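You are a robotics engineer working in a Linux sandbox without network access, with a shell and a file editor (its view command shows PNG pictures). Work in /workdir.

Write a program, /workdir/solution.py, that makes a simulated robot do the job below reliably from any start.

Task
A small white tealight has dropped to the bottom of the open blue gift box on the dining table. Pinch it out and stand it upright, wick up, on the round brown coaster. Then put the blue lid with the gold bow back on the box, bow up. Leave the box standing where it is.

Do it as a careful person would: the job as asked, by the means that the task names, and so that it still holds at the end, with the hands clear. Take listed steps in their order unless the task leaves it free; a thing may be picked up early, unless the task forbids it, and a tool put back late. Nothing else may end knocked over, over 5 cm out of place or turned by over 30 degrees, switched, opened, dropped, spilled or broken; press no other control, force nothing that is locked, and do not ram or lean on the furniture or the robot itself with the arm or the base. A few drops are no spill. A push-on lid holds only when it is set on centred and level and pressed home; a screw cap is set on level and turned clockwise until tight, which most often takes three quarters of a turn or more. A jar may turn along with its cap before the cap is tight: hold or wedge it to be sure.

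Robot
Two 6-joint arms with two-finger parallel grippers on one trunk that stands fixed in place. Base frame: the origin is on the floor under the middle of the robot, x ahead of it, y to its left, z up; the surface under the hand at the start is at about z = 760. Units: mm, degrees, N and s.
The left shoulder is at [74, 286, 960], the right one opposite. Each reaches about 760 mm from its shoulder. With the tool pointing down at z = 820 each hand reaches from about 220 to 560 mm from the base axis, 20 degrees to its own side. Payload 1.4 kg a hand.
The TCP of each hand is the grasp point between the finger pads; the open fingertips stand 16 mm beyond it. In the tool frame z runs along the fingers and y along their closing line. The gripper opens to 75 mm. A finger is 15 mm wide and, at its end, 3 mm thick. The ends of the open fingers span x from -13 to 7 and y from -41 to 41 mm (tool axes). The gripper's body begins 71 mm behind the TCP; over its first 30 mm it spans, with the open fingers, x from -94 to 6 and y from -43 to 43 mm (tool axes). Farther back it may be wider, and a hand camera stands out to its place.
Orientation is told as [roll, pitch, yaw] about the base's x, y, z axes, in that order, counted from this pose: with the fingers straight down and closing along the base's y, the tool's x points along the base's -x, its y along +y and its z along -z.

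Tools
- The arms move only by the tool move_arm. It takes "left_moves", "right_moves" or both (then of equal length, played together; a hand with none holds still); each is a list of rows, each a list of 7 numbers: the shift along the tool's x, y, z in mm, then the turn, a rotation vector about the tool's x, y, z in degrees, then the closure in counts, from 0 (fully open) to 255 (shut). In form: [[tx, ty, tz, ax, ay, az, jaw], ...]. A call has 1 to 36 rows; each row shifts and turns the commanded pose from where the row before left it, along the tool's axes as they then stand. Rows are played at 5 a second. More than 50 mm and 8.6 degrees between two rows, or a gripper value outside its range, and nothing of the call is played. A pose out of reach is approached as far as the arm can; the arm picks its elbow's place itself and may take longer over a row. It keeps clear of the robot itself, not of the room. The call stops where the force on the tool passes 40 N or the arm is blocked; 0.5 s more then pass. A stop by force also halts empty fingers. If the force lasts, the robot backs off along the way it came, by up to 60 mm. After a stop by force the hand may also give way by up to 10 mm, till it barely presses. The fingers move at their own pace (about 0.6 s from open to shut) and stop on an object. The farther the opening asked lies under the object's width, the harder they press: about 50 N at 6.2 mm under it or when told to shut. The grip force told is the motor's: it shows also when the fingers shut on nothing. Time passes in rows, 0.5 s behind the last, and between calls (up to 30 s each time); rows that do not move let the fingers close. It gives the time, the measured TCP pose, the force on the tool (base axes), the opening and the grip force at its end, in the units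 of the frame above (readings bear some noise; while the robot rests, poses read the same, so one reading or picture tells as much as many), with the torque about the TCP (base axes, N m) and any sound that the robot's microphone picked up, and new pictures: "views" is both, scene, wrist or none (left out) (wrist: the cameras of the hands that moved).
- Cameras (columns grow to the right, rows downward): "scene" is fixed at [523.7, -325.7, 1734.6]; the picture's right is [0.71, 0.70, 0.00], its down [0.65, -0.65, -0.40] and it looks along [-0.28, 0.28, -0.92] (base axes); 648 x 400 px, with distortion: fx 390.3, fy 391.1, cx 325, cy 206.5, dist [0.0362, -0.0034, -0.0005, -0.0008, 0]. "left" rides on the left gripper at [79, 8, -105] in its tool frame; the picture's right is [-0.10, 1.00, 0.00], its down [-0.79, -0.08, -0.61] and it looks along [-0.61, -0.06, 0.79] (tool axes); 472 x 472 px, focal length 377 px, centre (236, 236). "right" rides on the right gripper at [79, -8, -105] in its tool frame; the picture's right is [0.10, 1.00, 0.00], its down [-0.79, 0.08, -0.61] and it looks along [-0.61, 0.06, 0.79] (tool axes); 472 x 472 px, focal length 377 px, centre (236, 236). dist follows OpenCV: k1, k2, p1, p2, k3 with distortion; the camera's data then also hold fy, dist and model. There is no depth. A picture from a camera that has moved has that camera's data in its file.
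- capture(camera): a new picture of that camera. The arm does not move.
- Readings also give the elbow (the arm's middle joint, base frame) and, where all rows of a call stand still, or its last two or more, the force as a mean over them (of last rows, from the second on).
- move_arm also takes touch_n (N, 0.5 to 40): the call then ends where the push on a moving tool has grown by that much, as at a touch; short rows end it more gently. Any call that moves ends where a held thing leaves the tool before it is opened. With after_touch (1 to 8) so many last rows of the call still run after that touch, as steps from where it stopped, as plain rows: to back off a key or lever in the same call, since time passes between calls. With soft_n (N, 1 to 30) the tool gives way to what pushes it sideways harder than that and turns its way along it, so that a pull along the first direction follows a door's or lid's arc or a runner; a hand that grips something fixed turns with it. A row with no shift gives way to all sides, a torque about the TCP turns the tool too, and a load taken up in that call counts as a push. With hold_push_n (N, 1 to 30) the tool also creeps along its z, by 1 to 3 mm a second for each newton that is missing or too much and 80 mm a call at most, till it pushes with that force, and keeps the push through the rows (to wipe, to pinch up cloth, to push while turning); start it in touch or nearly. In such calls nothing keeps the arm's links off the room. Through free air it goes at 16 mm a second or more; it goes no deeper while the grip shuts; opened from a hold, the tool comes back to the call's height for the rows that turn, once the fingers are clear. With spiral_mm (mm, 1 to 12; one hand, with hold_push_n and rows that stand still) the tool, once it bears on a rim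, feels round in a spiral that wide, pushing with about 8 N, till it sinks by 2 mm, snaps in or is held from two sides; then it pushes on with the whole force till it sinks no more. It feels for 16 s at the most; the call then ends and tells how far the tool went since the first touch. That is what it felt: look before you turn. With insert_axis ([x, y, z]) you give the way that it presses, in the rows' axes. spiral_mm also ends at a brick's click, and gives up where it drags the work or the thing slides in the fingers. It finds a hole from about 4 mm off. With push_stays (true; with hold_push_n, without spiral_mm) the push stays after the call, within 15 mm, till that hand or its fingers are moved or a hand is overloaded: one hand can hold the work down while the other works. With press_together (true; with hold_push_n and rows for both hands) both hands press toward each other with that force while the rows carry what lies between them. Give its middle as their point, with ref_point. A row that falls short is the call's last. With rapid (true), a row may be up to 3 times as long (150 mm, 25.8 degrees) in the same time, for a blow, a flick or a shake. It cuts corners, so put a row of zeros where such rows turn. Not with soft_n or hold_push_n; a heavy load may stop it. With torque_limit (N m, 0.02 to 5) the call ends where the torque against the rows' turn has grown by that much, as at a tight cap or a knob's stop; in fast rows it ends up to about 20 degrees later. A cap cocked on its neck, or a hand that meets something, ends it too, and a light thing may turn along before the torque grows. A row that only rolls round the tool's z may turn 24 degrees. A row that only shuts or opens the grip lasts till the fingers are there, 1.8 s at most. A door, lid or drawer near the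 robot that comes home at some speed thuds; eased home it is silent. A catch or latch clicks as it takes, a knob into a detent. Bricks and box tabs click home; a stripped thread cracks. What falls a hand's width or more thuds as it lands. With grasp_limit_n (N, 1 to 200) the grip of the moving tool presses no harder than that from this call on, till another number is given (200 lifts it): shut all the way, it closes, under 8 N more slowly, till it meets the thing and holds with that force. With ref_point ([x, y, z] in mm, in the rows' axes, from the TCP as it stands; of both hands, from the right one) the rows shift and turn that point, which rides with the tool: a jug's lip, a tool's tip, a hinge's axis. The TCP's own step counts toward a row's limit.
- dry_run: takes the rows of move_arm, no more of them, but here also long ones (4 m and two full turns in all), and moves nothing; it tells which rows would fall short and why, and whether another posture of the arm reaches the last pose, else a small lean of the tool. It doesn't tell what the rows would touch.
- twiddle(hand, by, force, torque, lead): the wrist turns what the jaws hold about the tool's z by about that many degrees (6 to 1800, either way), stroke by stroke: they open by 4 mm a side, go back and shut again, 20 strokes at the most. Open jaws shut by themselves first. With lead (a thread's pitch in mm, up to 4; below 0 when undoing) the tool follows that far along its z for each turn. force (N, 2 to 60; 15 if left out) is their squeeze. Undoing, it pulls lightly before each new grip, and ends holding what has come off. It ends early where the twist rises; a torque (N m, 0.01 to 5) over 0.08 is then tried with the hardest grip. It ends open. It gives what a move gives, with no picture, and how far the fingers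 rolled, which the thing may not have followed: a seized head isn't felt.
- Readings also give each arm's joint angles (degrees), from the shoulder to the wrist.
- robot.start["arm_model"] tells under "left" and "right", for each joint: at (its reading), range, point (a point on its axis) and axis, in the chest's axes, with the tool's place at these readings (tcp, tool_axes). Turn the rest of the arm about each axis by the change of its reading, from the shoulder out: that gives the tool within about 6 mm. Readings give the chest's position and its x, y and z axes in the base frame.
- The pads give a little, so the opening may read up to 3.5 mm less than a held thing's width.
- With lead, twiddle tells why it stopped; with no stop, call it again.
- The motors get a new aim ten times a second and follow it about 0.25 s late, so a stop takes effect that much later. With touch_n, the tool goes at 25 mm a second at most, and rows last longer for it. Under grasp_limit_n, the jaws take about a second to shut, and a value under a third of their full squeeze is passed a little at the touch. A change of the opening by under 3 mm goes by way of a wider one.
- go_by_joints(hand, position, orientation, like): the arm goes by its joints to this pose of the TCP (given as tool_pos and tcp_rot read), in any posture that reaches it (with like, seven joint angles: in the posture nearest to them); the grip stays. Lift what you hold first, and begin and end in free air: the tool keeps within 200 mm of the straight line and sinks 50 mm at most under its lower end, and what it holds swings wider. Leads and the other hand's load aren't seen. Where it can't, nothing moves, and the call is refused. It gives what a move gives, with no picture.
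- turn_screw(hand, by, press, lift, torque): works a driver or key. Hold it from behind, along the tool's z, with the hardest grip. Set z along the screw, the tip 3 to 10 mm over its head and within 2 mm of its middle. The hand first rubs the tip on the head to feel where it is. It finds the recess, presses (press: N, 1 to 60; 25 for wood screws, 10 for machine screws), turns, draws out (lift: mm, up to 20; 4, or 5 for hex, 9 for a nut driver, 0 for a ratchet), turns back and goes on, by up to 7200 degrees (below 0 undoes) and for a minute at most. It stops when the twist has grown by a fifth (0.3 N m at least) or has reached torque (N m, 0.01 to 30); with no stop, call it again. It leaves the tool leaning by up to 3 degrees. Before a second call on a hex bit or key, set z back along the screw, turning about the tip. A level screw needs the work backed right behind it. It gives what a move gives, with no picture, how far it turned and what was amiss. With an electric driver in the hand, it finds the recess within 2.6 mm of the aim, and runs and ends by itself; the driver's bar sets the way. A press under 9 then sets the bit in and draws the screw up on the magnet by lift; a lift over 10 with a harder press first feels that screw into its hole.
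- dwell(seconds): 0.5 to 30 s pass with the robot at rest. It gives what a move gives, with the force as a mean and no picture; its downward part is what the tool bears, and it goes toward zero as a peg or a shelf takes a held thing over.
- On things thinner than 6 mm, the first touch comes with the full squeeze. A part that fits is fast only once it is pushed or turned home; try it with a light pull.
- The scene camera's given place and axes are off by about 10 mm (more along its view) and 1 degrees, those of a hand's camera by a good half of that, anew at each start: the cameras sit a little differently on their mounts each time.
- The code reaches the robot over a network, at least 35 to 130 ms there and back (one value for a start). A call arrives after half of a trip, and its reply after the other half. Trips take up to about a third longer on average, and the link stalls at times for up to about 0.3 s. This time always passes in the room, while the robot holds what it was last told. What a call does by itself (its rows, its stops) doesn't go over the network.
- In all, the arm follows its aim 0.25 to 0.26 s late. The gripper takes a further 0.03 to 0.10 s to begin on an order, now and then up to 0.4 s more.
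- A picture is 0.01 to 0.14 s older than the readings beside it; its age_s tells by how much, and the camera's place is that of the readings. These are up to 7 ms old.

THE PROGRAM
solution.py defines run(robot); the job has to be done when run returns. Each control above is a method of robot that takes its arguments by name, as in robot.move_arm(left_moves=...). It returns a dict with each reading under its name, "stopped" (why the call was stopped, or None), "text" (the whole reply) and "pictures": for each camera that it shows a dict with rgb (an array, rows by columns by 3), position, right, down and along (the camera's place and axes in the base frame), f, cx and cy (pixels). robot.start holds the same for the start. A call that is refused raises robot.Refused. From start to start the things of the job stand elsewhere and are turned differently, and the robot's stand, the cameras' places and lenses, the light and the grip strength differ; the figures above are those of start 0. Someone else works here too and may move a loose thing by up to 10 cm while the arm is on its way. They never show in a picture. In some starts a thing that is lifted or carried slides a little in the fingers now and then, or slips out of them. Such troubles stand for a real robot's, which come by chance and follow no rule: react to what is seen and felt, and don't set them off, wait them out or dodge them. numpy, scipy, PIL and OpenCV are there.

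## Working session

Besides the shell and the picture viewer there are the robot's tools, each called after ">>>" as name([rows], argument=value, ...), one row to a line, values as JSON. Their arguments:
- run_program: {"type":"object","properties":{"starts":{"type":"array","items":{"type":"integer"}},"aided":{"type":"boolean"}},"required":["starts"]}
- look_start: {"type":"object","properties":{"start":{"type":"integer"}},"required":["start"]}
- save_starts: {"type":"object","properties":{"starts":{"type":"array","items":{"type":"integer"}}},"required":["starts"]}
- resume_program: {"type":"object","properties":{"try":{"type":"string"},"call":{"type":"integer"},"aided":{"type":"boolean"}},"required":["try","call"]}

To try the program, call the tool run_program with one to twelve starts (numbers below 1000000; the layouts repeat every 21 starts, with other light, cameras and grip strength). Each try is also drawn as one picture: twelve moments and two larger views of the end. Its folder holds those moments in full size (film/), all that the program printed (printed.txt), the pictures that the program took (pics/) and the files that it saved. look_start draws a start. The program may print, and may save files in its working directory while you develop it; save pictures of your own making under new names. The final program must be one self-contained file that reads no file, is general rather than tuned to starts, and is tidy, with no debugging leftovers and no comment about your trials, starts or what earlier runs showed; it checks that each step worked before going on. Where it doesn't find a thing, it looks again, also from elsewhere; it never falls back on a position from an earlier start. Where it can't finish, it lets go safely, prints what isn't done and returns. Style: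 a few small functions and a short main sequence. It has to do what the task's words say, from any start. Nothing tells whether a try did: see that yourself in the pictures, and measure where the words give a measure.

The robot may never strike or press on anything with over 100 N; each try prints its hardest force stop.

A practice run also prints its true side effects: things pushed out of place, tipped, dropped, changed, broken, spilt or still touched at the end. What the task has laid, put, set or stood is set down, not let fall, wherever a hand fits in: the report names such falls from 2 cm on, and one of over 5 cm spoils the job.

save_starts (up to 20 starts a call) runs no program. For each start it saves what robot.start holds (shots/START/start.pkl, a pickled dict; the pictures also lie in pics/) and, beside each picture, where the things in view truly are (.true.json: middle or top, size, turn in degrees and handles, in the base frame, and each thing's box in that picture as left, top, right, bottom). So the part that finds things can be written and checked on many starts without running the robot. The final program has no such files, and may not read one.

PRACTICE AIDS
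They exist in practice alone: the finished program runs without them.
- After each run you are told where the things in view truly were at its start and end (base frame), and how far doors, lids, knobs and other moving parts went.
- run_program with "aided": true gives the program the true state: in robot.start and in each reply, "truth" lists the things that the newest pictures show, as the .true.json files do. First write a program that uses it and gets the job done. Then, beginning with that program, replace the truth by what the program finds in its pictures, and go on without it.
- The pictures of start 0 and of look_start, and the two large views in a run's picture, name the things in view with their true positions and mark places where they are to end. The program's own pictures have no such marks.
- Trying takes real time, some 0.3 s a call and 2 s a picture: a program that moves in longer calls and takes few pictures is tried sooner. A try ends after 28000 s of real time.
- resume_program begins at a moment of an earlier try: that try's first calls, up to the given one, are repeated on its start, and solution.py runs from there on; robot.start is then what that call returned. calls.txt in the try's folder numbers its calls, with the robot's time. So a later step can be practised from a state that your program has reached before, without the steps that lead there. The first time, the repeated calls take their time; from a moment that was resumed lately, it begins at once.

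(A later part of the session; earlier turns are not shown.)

View /workdir/dev/w.png

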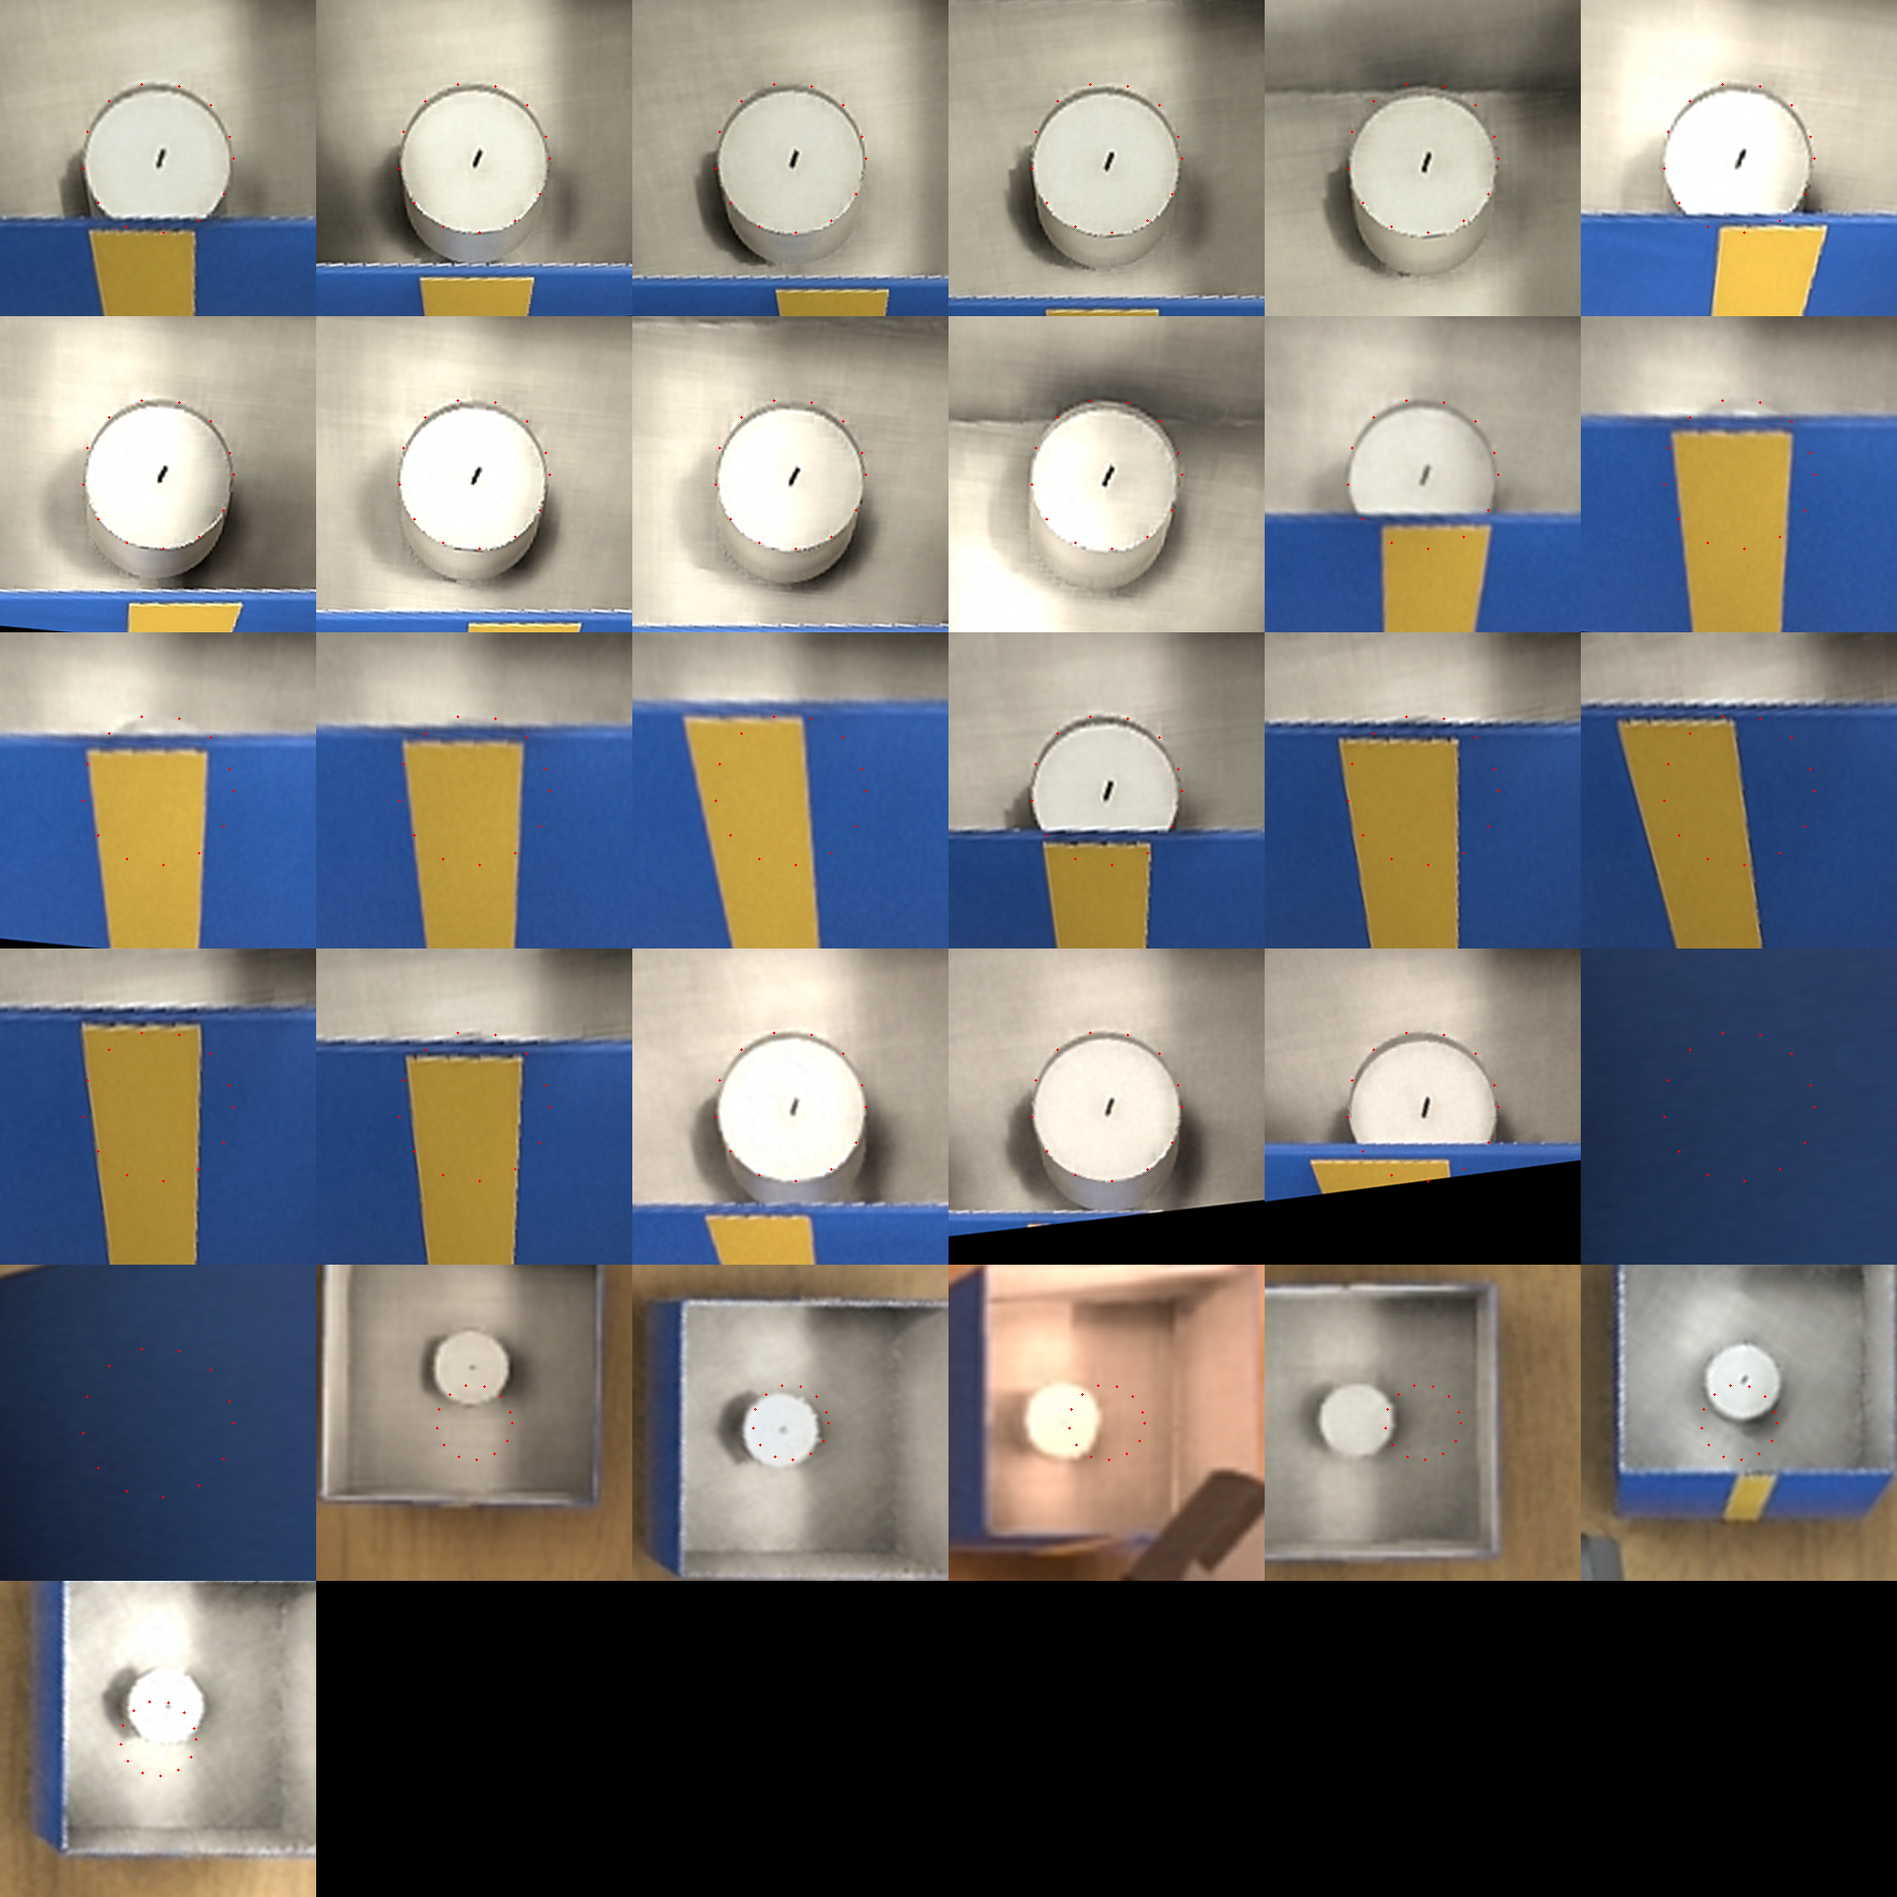

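```bash
cd /workdir; ls; ls dev runs; cat dev/vis.py dev/kin.py dev/hand.py
```

```text
dev
pics
runs
shots
solution.py
start0
dev:
a.png
base.py
e1.py
e2.py
e3.py
e4.py
e5.py
hand.py
kin.py
mont.py
pics.py
scene0.png
scene1.png
t1.py
t10.py
t11.py
t2.py
t3.py
t4.py
t5.py
t6.py
t7.py
t8.py
t9.py
vis.py
w.png
w1.png

runs:
003_start0
004_start0
005_start7
005_start8
006_start2
006_start4
007_start2
007_start4
008_start5
import numpy as np, cv2
from scipy.spatial.transform import Rotation as Rot
from scipy.ndimage import map_coordinates

def frame(R=np.eye(3), p=(0,0,0)):
    T=np.eye(4); T[:3,:3]=R; T[:3,3]=p; return T
def apply(T,P): return np.asarray(P,float)@T[:3,:3].T+T[:3,3]
inv=np.linalg.inv
def rz(d): return Rot.from_euler('z',d,degrees=True).as_matrix()
def twist(x): return frame(Rot.from_rotvec(x[3:],degrees=True).as_matrix(),x[:3])
def untwist(T): return np.r_[T[:3,3],Rot.from_matrix(T[:3,:3]).as_rotvec(degrees=True)]
class View:
    def __init__(s,pic):
        s.rgb=pic['rgb'].astype(np.float32)
        s.T=frame(Rot.from_matrix(np.array([pic['right'],pic['down'],pic['along']]).T).as_matrix(),pic['position'])
        s.f=np.array([pic['f'],pic.get('fy',pic['f'])]); s.c=np.array([pic['cx'],pic['cy']])-0.5
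        s.dist=pic.get('dist')
        s.blue=s.rgb[...,2]-s.rgb[...,0]
    def pix(s,P):
        q=P[...,:2]/np.maximum(P[...,2:],1)
        if s.dist is not None:
            k1,k2,p1,p2,k3=s.dist; x,y=q[...,0],q[...,1]; r=np.minimum(x*x+y*y,3)
            g=1+r*(k1+r*(k2+r*k3))
            q=np.stack([x*g+2*p1*x*y+p2*(r+2*x*x),y*g+p1*(r+2*y*y)+2*p2*x*y],-1)
        return q*s.f+s.c
def seg(a,b,out,r=0,n=14,trim=0.04):
    a,b=np.array(a,float),np.array(b,float); t=np.linspace(trim,1-trim,n)[:,None]
    d=(b-a)/np.linalg.norm(b-a)
    return np.c_[a+t*(b-a),np.tile(np.r_[d,out,r],(n,1))]
BOX=dict(w=64.5,h=97.,t=0.5,rb=8.)
def box_edges(eye,D=BOX):
    w,h,t,rb=D['w'],D['h'],D['t'],D['rb']; E=[]; Z=np.array([0,0,1.])
    for k in range(4):
        n=rz(90*k)[:,0]; s=rz(90*k)[:,1]
        front=eye@n>w; nxt=eye@s>w
        if front:
            E.append(seg(w*(n-s),w*(n+s),-Z))
            E.append(seg((w-t)*(n-s)+h*Z,(w-t)*(n+s)+h*Z,Z-n))
        else: E.append(seg(w*(n-s)+h*Z,w*(n+s)+h*Z,n+Z*(eye@n<w-150),n=14))
        if front!=nxt: E.append(seg(w*(n+s),w*(n+s)+h*Z,n+s,n=10))
    return np.vstack(E)
LID=dict(w=69.2,h=29.7,r=2.5,rc=5.9,rb=9.2,e=0.55)
def lid_edges(eye,D=LID):
    w,h,r,rc,rb,e=[D[k] for k in 'w h r rc rb e'.split()]; E=[]; Z=np.array([0,0,1.])
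    for k in range(4):
        n=rz(90*k)[:,0]; s=rz(90*k)[:,1]
        front=eye@n>w; nxt=eye@s>w
        for g in (-1,1):
            a,b=g*s*(w-6),g*s*(rb+3 if k%2 else 0)
            if front: E.append(seg(w*n+a,w*n+b,n-Z,n=7))
            else: E.append(seg((w-r)*n+a+(h-r)*Z,(w-r)*n+b+(h-r)*Z,n+Z,r,n=7))
            if k%2:
                E.append(seg(g*rb*s+n*(w-3)+(h+e)*Z,g*rb*s+n*25+(h+e)*Z,-g*s,n=5))
                if front: E.append(seg(g*rb*s+n*(w+e),g*rb*s+n*(w+e)+(h-3)*Z,-g*s,n=3,trim=.15))
        if front!=nxt: E.append(seg((w-rc)*(n+s),(w-rc)*(n+s)+(h-3)*Z,n+s,rc,n=4,trim=.15))
    return np.vstack(E)
def outline(E,eye):
    P,d,out,r=E[:,:3],E[:,3:6],E[:,6:9],E[:,9:]
    n=np.cross(d,P-eye); n/=np.linalg.norm(n,axis=1,keepdims=True)
    n*=np.sign((n*out).sum(1,keepdims=True))
    return P+r*n,d,n
def measure(v,T,P,d,n,reach,img=None,least=10):
    img=v.blue if img is None else img
    u=v.pix(apply(T,P)); t=v.pix(apply(T,P+d))-u; t/=np.linalg.norm(t,axis=1,keepdims=True)+1e-9
    m=t[:,::-1]*[1,-1]; m*=np.sign((m*(v.pix(apply(T,P+n))-u)).sum(1,keepdims=True))
    k=np.arange(-reach-1.5,reach+1.6,0.5)
    q=u[:,None,None]+k[:,None,None]*m[:,None,None]+np.arange(-2,3)[:,None]*t[:,None,None]
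    prof=map_coordinates(img,[q[...,1],q[...,0]],order=1,cval=np.nan).mean(2)
    g=np.nan_to_num(prof[:,:-4]+prof[:,1:-3]-prof[:,3:-1]-prof[:,4:])/3; k=k[2:-2]
    peak=(g[:,1:-1]>=g[:,:-2])&(g[:,1:-1]>g[:,2:])
    sc=peak*g[:,1:-1]*np.exp(-0.5*(k[1:-1]/reach)**2)
    j=sc.argmax(1)+1; i=np.arange(len(P))
    a,b,c=g[i,j-1],g[i,j],g[i,j+1]
    off=k[j]+0.25*(a-c)/np.minimum(a-2*b+c,-1e-6)
    ok=(sc.max(1)>0)&(b>least)
    H,W=img.shape
    inside=(u[:,0]>2)&(u[:,0]<W-3)&(u[:,1]>2)&(u[:,1]<H-3)
    return u+off[:,None]*m,m,ok&inside,inside
def fit(v,T,edges,sig=(30,30,30,5,5,5),reaches=(16,12,8,5,3,2,2)):
    T0=T; sig=np.array(sig,float)
    for reach in reaches:
        eye=inv(T)[:3,3]; P,d,n=outline(edges(eye),eye)
        q,m,ok,ins=measure(v,T,P,d,n,reach)
        res=lambda T:((v.pix(apply(T,P))-q)*m).sum(1)
        for it in range(4):
            r=res(T); J=np.stack([(res(T@twist(e*.01))-r)/.01 for e in np.eye(6)],1)
            s=max(reach/4,0.4); w=ok/(1+(r/s)**2)**2/s**2
            x=untwist(inv(T0)@T)
            A=J.T@(J*w[:,None])+np.diag(sig**-2)
            T=T@twist(-np.linalg.solve(A,J.T@(w*r)+x/sig**2))
    r=res(T)
    return T,dict(r=r,ok=ok,ins=ins,q=q,u=v.pix(apply(T,P)),good=(ok&(abs(r)<1)).sum()/max(ins.sum(),1),sd=np.sqrt(np.diag(inv(A))),rms=np.sqrt(np.mean(r[ok&(abs(r)<1.5)]**2)))
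def draw(v,infos,z=2):
    im=cv2.resize(v.rgb[...,::-1].astype(np.uint8),None,fx=z,fy=z,interpolation=cv2.INTER_CUBIC)
    for I in infos:
        for u,ok,r in zip(I['u'],I['ok'],I['r']):
            if abs(u).max()<5000: cv2.circle(im,tuple(int(x) for x in ((u+.5)*z-.5)*16),24,(0,255,0) if ok and abs(r)<1 else (0,0,255),-1,cv2.LINE_AA,4)
    return im
import numpy as np
from scipy.spatial.transform import Rotation as Rot
class Kin:
    def __init__(s,start,hand):
        m=start['arm_model'][hand]; chest=np.array(start['chest position'])
        P=np.array(m['point'])+chest; A=np.array(m['axis']); q=np.array(m['at'])
        R=np.array(m['tool_axes']).T; tcp=np.array(m['tcp'])+chest
        s.side=-A[0,2]; s.base=np.r_[P[0,:2],P[1,2]]; s.off=np.linalg.norm(P[1]-s.base)
        s.l=np.linalg.norm(P[3]-P[1]),np.linalg.norm(P[4]-P[3])
        W=P[5]+A[5]*((P[6]-P[5])@A[5]); s.hand=np.linalg.norm(W-P[4]); s.W=R.T@(W-tcp)
        s.bend=q[3]-np.degrees(np.arccos((P[3]-P[1])@(P[4]-P[3])/s.l[0]/s.l[1]))
        s.range=np.array(m['range'])[[0,1,3,4,5,6]]
    def solve(s,p,R):
        W=p+R@s.W-s.base; a=np.arctan2(W[1],W[0]); L=Rot.from_euler('z',-a).as_matrix()@R
        pitch=np.arctan2(L[0,2],L[2,2]); sway=np.arcsin(L[1,2])
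        r=np.hypot(*W[:2])-s.off-s.hand*np.sin(pitch); z=W[2]-s.hand*np.cos(pitch)
        d=np.hypot(r,z); l1,l2=s.l
        e=np.arccos(np.clip((d*d-l1*l1-l2*l2)/(2*l1*l2),-1,1))
        sh=np.arctan2(r,z)-np.arctan2(l2*np.sin(e),l1+l2*np.cos(e))
        roll=np.arctan2(L[1,0],L[1,1])
        q=np.degrees([-s.side*a,sh,e,0,np.pi/2+s.side*sway,s.side*roll*-1]); q[2]+=s.bend
        q[3]=np.degrees(pitch)%360-q[1]-q[2]
        return q,l1+l2-d
    def q(s,T): return s.solve(T[:3,3],T[:3,:3])[0]
    def margin(s,T):
        q,sl=s.solve(T[:3,3],T[:3,:3]); return min(sl,2*(q-s.range[:,0]).min(),2*(s.range[:,1]-q).min()) if sl>0 else sl
    def chain(s,q):
        a=np.radians([90,q[1],q[1]+q[2]-s.bend,q[1:4].sum()]); Z=Rot.from_euler('z',-s.side*q[0],degrees=True).as_matrix()
        P=s.base+np.cumsum(np.c_[np.sin(a),0*a,np.cos(a)]*np.array([s.off,*s.l,s.hand])[:,None],0)@Z.T
        R=Z@Rot.from_euler('YXZ',[q[1:4].sum(),s.side*(90-q[4]),-s.side*q[5]],degrees=True).as_matrix()
        T=np.eye(4); T[:3,:3]=R; T[:3,3]=P[-1]-R@s.W
        return T,P
import pickle
R0=np.diag([-1.,1,-1])
np.set_printoptions(precision=1,suppress=True,linewidth=200)
def aim(p,yaw,t,lean=0): return frame(Rot.from_euler('ZXY',[yaw,lean,-t],degrees=True).as_matrix()@R0,p)
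FING=np.vstack([seg(np.array(a)*[1,g,1],np.array(b)*[1,g,1],[0,g*o,0],n=n,trim=.15) for g in (-1,1) for a,b,o,n in [((5,37.5,16),(-6.2,37.5,16),-1,4),((-6.2,37.5,16),(-25.8,37.95,-5.2),-1,10),((5,40.4,16.5),(4.9,45.3,-10.35),1,10),((4.9,45.3,-10.35),(5,51.7,-26),1,8)]])
LOG=[]
PLAY=np.array([.25,.6,.5,.4,.35,.28]); SAG=np.array([0,-.05,.25,-.1,0,0])
class Hand:
    def __init__(s,robot,name,state):
        s.r=robot;s.n=name;s.st=state;s.kin=Kin(robot.start,name);s.dR=np.eye(3);s.dp=np.zeros(3);s.jaw=0
        v=View(robot.start['pictures'][name]); s.nom=s.mount=inv(s.read())@v.T; s.q=0; s.calib(v); s.cmd=s.read(); s.trace=[]
    def calib(s,v):
        old=v.blue; v.blue=-(2*v.rgb.max(2)-v.rgb.min(2)); o=s.nom[:3,3]
        for d in [(0,0,0),(0,0,7),(0,0,-7),(0,0,-14),(0,0,14),(0,5,0),(0,-5,0),(5,0,0),(-5,0,0)]:
            if s.q>.95: break
            T,i=fit(v,frame(p=d)@inv(s.nom)@frame(p=o),lambda e:FING-np.r_[o,np.zeros(7)],sig=(8,8,8,.6,.6,.6),reaches=(20,16,12,8,5,3,2))
            if i['good']>s.q: s.q,s.mount=i['good'],inv(T@frame(p=-o)); print(s.n,'mount',s.q,s.mount[:3,3])
        v.blue=old
    def read(s): return frame(Rot.from_euler('xyz',s.st[s.n+'_tcp_rot'],degrees=True).as_matrix()@R0,s.st[s.n+'_tool_pos'])
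    def pose(s):
        T=s.read(); return frame(s.dR@T[:3,:3],T[:3,3]+s.dp)
    def call(s,rows,tag='',**k):
        rep=s.r.move_arm(**{s.n+'_moves':[[float(x) for x in r] for r in rows]},**k); s.st.update(rep); LOG.append((tag,rep))
        if 'out of reach' in rep['text'] or rep['stopped']: print('   !!',rep['stopped'],[l for l in rep['text'].split('\n') if 'reach' in l])
        return rep
    def send(s,C,tag='',step=35,extra=0,**k):
        A=s.cmd; p=C[:3,3]-A[:3,3]; rv=Rot.from_matrix(A[:3,:3].T@C[:3,:3]).as_rotvec(degrees=True)
        n=int(min(36,max(1,np.ceil(np.linalg.norm(p)/step),np.ceil(np.linalg.norm(rv)/min(8,step/3)))))
        R=A[:3,:3]; rows=[]
        for i in range(n): rows.append([*(R.T@p/n),*(rv/n),s.jaw]); R=R@Rot.from_rotvec(rv/n,degrees=True).as_matrix()
        rep=s.call(rows+[[0]*6+[s.jaw]]*extra,tag,**k); s.cmd=s.read() if rep['stopped'] or 'out of reach' in rep['text'] else C
        s.trace.append((tag,s.cmd,s.read(),rep['clock'],rep[s.n+'_force']))
        return rep
    def move(s,T,tag='',settle=1,**k):
        G=frame(s.dR.T@T[:3,:3],T[:3,3]-s.dp); K=s.kin; qg=K.q(G)
        Q=s.read(); q=K.q(Q); lead=K.q(s.cmd)-q
        x=untwist(inv(G)@Q); far=max(np.linalg.norm(x[:3]),3*np.linalg.norm(x[3:]))
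        d=qg-K.q(G@twist(x*min(1,25/far)))
        new=np.sign(d)*PLAY*.8-SAG; new=lead+(new-lead)*np.minimum(1,abs(d)/.4)
        C=K.chain(qg+new)[0] if K.margin(G)>5 else G
        for it in range(settle+1):
            rep=s.send(C,tag,**k); Q=s.read(); e=Q[:3,3]-G[:3,3]; er=Rot.from_matrix(Q[:3,:3]@G[:3,:3].T).as_rotvec(degrees=True)
            print(' ',tag,s.n,'t',rep['clock'],'err',e,er,'F',rep[s.n+'_force'],'w',rep[s.n+'_grip_width'])
            if rep['stopped'] or np.linalg.norm(e)<1.5: break
            C=frame(C[:3,:3],C[:3,3]-e)
        return rep
    def grip(s,w,**k):
        s.jaw=round(255*(1-w/75)); rep=s.call([[0]*6+[s.jaw]],'grip',**k); print('  grip',rep[s.n+'_grip_width'],rep[s.n+'_gripper_force'],rep[s.n+'_force']); return rep
    def look(s,tag='look'):
        rep=s.r.capture(camera=s.n); s.st['truth']=rep.get('truth'); v=View(rep['pictures'][s.n])
        if s.jaw==0: s.calib(v)
        v.T=s.pose()@s.mount
        LOG.append((tag,rep,v.T,s.pose())); return v
    def sync(s,To,ed,tag=''):
        v=s.look(tag); T,i=max((fit(v,frame(p=d)@inv(v.T)@To,ed,reaches=(30,24,16,12,8,5,3,2,2)) for d in [(0,0,0),(12,0,0),(-12,0,0),(0,12,0),(0,-12,0)]),key=lambda x:x[1]['good'])
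        Tt=To@inv(T)@inv(s.mount); A=s.read(); s.dR=Tt[:3,:3]@A[:3,:3].T; s.dp=Tt[:3,3]-A[:3,3]
        print('sync',tag,s.n,'good %.2f'%i['good'],s.dp,Rot.from_matrix(s.dR).as_rotvec(degrees=True))
def tr(st,name): return [x for x in st['truth'] if x['name']==name and 'centre' in x][0]
def show(st,*names):
    for x in st['truth']:
        if x['name'] in names and 'centre' in x: print('    TRUE',x['name'],x['centre'],x['yaw'],x['tilt'],x['foot_top_z'])
```

```bash
cd /workdir; cat dev/e4.py; echo ------; cat dev/t7.py; echo -----; cat dev/e5.py; echo ----; cat dev/mont.py dev/pics.py
```

```text
def shut_box(eye):
    E=box_edges(eye); return E[E[:,2]<70]
def run(robot):
  st=dict(robot.start); L,R=Hand(robot,'left',st),Hand(robot,'right',st)
  up=lambda z:frame(p=[0,0,z])
  def box():
    x=tr(st,'gift box'); return frame(rz(x['yaw']+90),[*x['centre'][:2],760])
  try:
    Tb=box(); b=Tb[:3,3]*[1,1,0]; l=tr(st,'box lid'); Tl=frame(rz(l['yaw']),[*l['centre'][:2],760])
    H,O=(R,L) if b[1]<50 else (L,R)
    O.move(aim([300,330*O.kin.side,960],0,15),'park',0)
    H.move(aim(b+[-60,0,920],0,15),'look',0); H.sync(Tb,box_edges)
    def relook():
        H.move(aim(b+[-15,0,900],0,15),'look',0); H.look(); show(st,'tealight','gift box'); H.sync(box(),box_edges); return np.array([*tr(st,'tealight')['centre'][:2],0])
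    tea=relook(); H.jaw=255
    for off,d,press in [((0,0),(0,20),3),((0,-6),(0,-20),3),((0,0),(20,0),6),((-8,0),(-20,0),6),((0,0),(-20,0),2),((5,0),(20,0),2)]:
        rel=tea-box()[:3,3]; t=np.clip(24+.45*(rel[0]+d[0]/2),5,45); lean=np.clip(rel[1]*.4,-15,15); print('DRAG',off,d,press,'rel',rel[:2],t,lean)
        T=aim(tea+[*off,779],0,t,lean)@frame(p=[-3,0,-16])
        H.move(up(90)@T,'in',0); H.move(up(15)@T,'in',1); H.move(T,'on',0,step=8); H.look(); show(st,'tealight')
        H.send(up(-press)@H.cmd,'press'); print('   pressed',untwist(inv(T)@H.pose()),st[H.n+'_force'])
        H.send(frame(p=[*d,0])@H.cmd,'drag',step=5); print('   dragged',H.pose()[:3,3]-T[:3,3],st[H.n+'_force'])
        H.move(frame(p=[*d,90])@T,'up',0); tea=relook()
    H.jaw=0; Tb=box()
    def G(t,k): return frame(rz(k))@aim([0,0,29.7+12],0,t)@frame(p=[3,0,-9])
    m,hn,t,k,j=max((min(40,*[H.kin.margin(up(z)@Tl@G(t,k)) for z in (0,80)],*[H.kin.margin(up(z)@Tb@G(t,j)) for z in (68,120)])-abs(t-25),H.n,t,k,j) for H in (L,R) for t in (20,25,30,35,40,45) for k in (0,180) for j in (0,90,-90))
    print('plan',m,hn,t,k,j); H,O=(L,R) if hn=='left' else (R,L)
    O.move(aim([300,330*O.kin.side,960],0,15),'park',0)
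    g=G(t,k)
    H.move(up(130)@Tl@g,'look',0); H.look()
    H.move(up(70)@Tl@g@frame(p=[15,0,-10]),'look',0); H.sync(Tl,lid_edges)
    H.move(up(30)@Tl@g,'pre',0); H.look(); l=tr(st,'box lid'); show(st,'box lid'); Tl=frame(rz(l['yaw']),[*l['centre'][:2],760]); H.sync(Tl,lid_edges)
    H.jaw=round(255*(1-45/75))
    H.move(Tl@g,'down',2); H.sync(Tl,lid_edges); print('at',untwist(inv(Tl@g)@H.pose()))
    H.grip(0); held=inv(g)
    def inhand():
        nonlocal held
        v=H.look(); T,i=fit(v,inv(H.mount)@held,lid_edges); held=H.mount@T
        print('inhand good %.2f'%i['good'],untwist(g@held))
    H.move(up(120)@Tl@g,'lift',0,step=20); inhand()
    Tt=Tb@frame(rz(j-k))
    H.move(up(130)@Tt@inv(held),'over',1,step=20); inhand()
    az=O.kin.side*125; cam=b+rz(az)@[330,0,965]
    T=aim([0,0,0],az+180,43); T[:3,3]=cam-(T@O.mount)[:3,3]; print('obs margin',O.kin.margin(T),T[:3,3])
    O.move(T,'obs',0); O.sync(Tb,shut_box)
    def observe():
        v=O.look(); B,i=fit(v,inv(v.T)@Tb,shut_box); Q,i2=max((fit(v,frame(p=d)@inv(v.T)@H.pose()@held,lid_edges) for d in [(0,0,0),(8,0,0),(-8,0,0),(0,8,0),(0,-8,0)]),key=lambda x:x[1]['good'])
        rel=inv(B)@Q; print('observe good %.2f %.2f'%(i['good'],i2['good']),untwist(rel@frame(rz(k-j)))); show(st,'box lid','gift box')
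        cv2.imwrite('fit%03d.png'%len(LOG),draw(v,[i,i2])[::-1,::-1])
        return rel
    def synced():
        Tt=Tb@observe()@inv(held); A=H.read(); H.dR=Tt[:3,:3]@A[:3,:3].T; H.dp=Tt[:3,3]-A[:3,3]
    synced()
    def hook(c,th,out,z,err):
        c=np.array([*c,0.]); ax=np.cross([0,0,1],c)/2**.5
        return Tb@twist(np.array([err[0],err[1],0,0,0,err[2]],float))@frame(Rot.from_rotvec(ax*th,degrees=True).as_matrix(),c*(66+out)+[0,0,97+z])@frame(p=-66*c)@frame(rz(j-k))@inv(held)
    for c,err in [((-1,1),(0,0,0)),((-1,-1),(2,-2,1.5)),((-1,1),(-2,2,-1.5)),((-1,-1),(2,2,-2.5)),((1,1),(0,0,0)),((-1,1),(2,-2,2.5))]:
        Tb=box(); print('HOOK',c,err)
        H.move(hook(c,9,6,10,err),'hover',0); synced()
        H.move(hook(c,9,6,-8,err),'dip',1,step=10); observe()
        H.move(hook(c,9,-3,-9,err),'pull',0,step=5); observe()
        H.move(hook(c,0,-5,-13,err),'level',0,step=5); observe()
        H.move(hook(c,0,0,-26,err),'seat',0,step=5); observe(); inhand()
        if st[H.n+'_grip_width']<10: break
        H.move(hook(c,0,0,25,err),'out',0,step=8); inhand(); synced()
  finally: pickle.dump((L.trace,R.trace),open('trace.pkl','wb')); pickle.dump(LOG,open('log.pkl','wb'))
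------
import sys,pickle,itertools; sys.path.insert(0,'/workdir')
from solution import *
st=pickle.load(open('shots/0/start.pkl','rb')); K={h:Kin(st,h) for h in ('left','right')}
def line(*P,n=8): return np.vstack([np.linspace(a,b,n) for a,b in zip(P,P[1:])])
def hull(w):
    h=w/2
    side=np.vstack([line((6,h+3,16),(6,h+8,-10),(6,h+14,-26),(6,h+26,-52),(6,h+26,-68)),line((-7,h+3,16),(-26,h+7,-5),(-60,h+18,-42),(-94,h+26,-54),(-94,h+26,-68)),line((6,h+26,-52),(-94,h+26,-54),n=14),line((6,43,-85),(6,43,-71),(-94,43,-71),(-94,43,-101)),line((6,43,-85),(-20,25,-90),(-20,25,-150))])
    return np.vstack([side,side*[1,-1,1]])
ROD=np.vstack([line((-10,y,-121),(80,y,-121),(80,y,-104),n=16) for y in (-12,12)])
def clear(T,w):
    P=hull(w)@T[:,:3,:3].transpose(0,2,1)+T[:,None,:3,3]; s=63-abs(P[...,:2]).max(-1); e=P[...,2]-97
    c=np.maximum(s,e).min(1)
    P=ROD@T[:,:3,:3].transpose(0,2,1)+T[:,None,:3,3]; s=abs(64-abs(P[...,:2]).max(-1)); e=P[...,2]-97
    return np.minimum(c,np.maximum(s-4,e).min(1))
C=list(itertools.product(range(-135,136,15),range(-10,46,5),(-8,0,8),(-4,0,4)))
T0=np.array([frame(p=rz(y)[:,0]*s)@aim([0,0,12.5+abs(l)*.1],y,t,l)@frame(p=[2,0,-12]) for y,t,l,s in C])
C=list(itertools.product(range(-90,91,15),range(-10,46,5),(-20,-10,0,10,20)))
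T1=np.array([aim([0,0,21],y,t,l)@frame(p=[-3,0,-16]) for y,t,l in C])
for b in [(417,0),(470,-127),(520,-247),(520,-50),(536,0),(570,237)]:
    print(b)
    for x in (43,35,25,12,0,-12,-25,-35,-43):
        row=[]
        for TT,w,sh in((T0,46,0),(T1,8,6)):
          for y in (43,35,25,12,0,-12,-25,-35,-43):
            p=np.array([x,y,0]); p=p*(1-sh/max(np.hypot(x,y),6))
            T=frame(p=p)@TT; c=clear(T,w); best=None
            for i in np.argsort(-c):
                if any(min(k.margin(frame(p=[*b,760+z])@T[i]) for z in (0,90))>5 for k in K.values()): best=i; break
            row.append('%3d'%c[best])
          row.append(' | ')
        print(' '.join(row))
-----
def run(robot):
  st=dict(robot.start); L,R=Hand(robot,'left',st),Hand(robot,'right',st)
  up=lambda z:frame(p=[0,0,z])
  def box():
    x=tr(st,'gift box'); return frame(rz(x['yaw']+90),[*x['centre'][:2],760])
  try:
    Tb=box(); b=Tb[:3,3]*[1,1,0]
    H,O=R,L
    O.move(aim([300,330*O.kin.side,960],0,15),'park',0)
    H.move(aim(b+[-40,0,910],0,20),'look',0); H.sync(Tb,box_edges)
    H.grip(46)
    H.move(aim(b+[0,0,850],0,28),'pose',1)
    for az,d,z,t in [(100,340,1000,55),(140,340,960,58),(75,330,980,58)]:
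        cam=b+rz(az)@[d,0,z]; T=aim([0,0,0],az+180,t); T[:3,3]=cam-(T@O.mount)[:3,3]; print('obs margin',O.kin.margin(T),T[:3,3])
        if O.kin.margin(T)>0: O.move(T,'obs',0); O.sync(Tb,box_edges); v=O.look(); LOG.append(('pair',v,H.pose()))
    O.move(aim([300,330*O.kin.side,960],0,15),'park',0)
    H.grip(0)
    for t,x in [(35,30),(42,35),(50,35),(58,40)]:
        H.move(aim(b+[x,0,900],0,t),'in',0)
        for z in (850,830,810,795,785,778,770):
            H.move(aim(b+[x,30*0,z],0,t),'t%d z%d'%(t,z),0,step=10)
        H.look(); show(st,'gift box','tealight')
        H.move(aim(b+[x,0,900],0,t),'out',0); b=box()[:3,3]*[1,1,0]
  finally: pickle.dump(LOG,open('log.pkl','wb')) if 0 else pickle.dump([(l[1].rgb,l[1].T,l[1].f,l[1].c,l[2]) for l in LOG if l[0]=='pair'],open('pairs.pkl','wb'))
----
import pickle,cv2,numpy as np,sys
def mont(ims,cols):
    h=max(i.shape[0] for i in ims); w=max(i.shape[1] for i in ims)
    rows=(len(ims)+cols-1)//cols
    M=np.zeros((rows*h,cols*w,3),np.uint8)
    for k,i in enumerate(ims):
        M[k//cols*h:k//cols*h+i.shape[0],k%cols*w:k%cols*w+i.shape[1]]=i
    return M
if __name__=='__main__':
  for g in range(2):
    ims=[]
    for s in range(g*12,g*12+12):
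        d=pickle.load(open(f'shots/{s}/start.pkl','rb'))
        im=d['pictures']['scene']['rgb'][:,:,::-1].copy()
        cv2.putText(im,str(s),(5,25),0,0.9,(0,0,255),2)
        ims.append(im)
    cv2.imwrite(f'dev/scene{g}.png',mont(ims,3))
import sys,glob; sys.path.insert(0,'dev')
from mont import *
d=sys.argv[1]; a,b=int(sys.argv[2]),int(sys.argv[3]); ims=[]
for f in sorted(glob.glob(f'runs/{d}*/pics/*.png'))[a:b]:
    im=cv2.imread(f)
    if 'scene' not in f: im=im[::-1,::-1].copy()
    else: im=cv2.resize(im,None,fx=472/648,fy=472/648,interpolation=cv2.INTER_AREA)
    cv2.putText(im,f.split('/')[-1],(5,25),0,0.7,(0,0,255),2); ims.append(im)
cv2.imwrite('dev/w.png',mont(ims,4))
```

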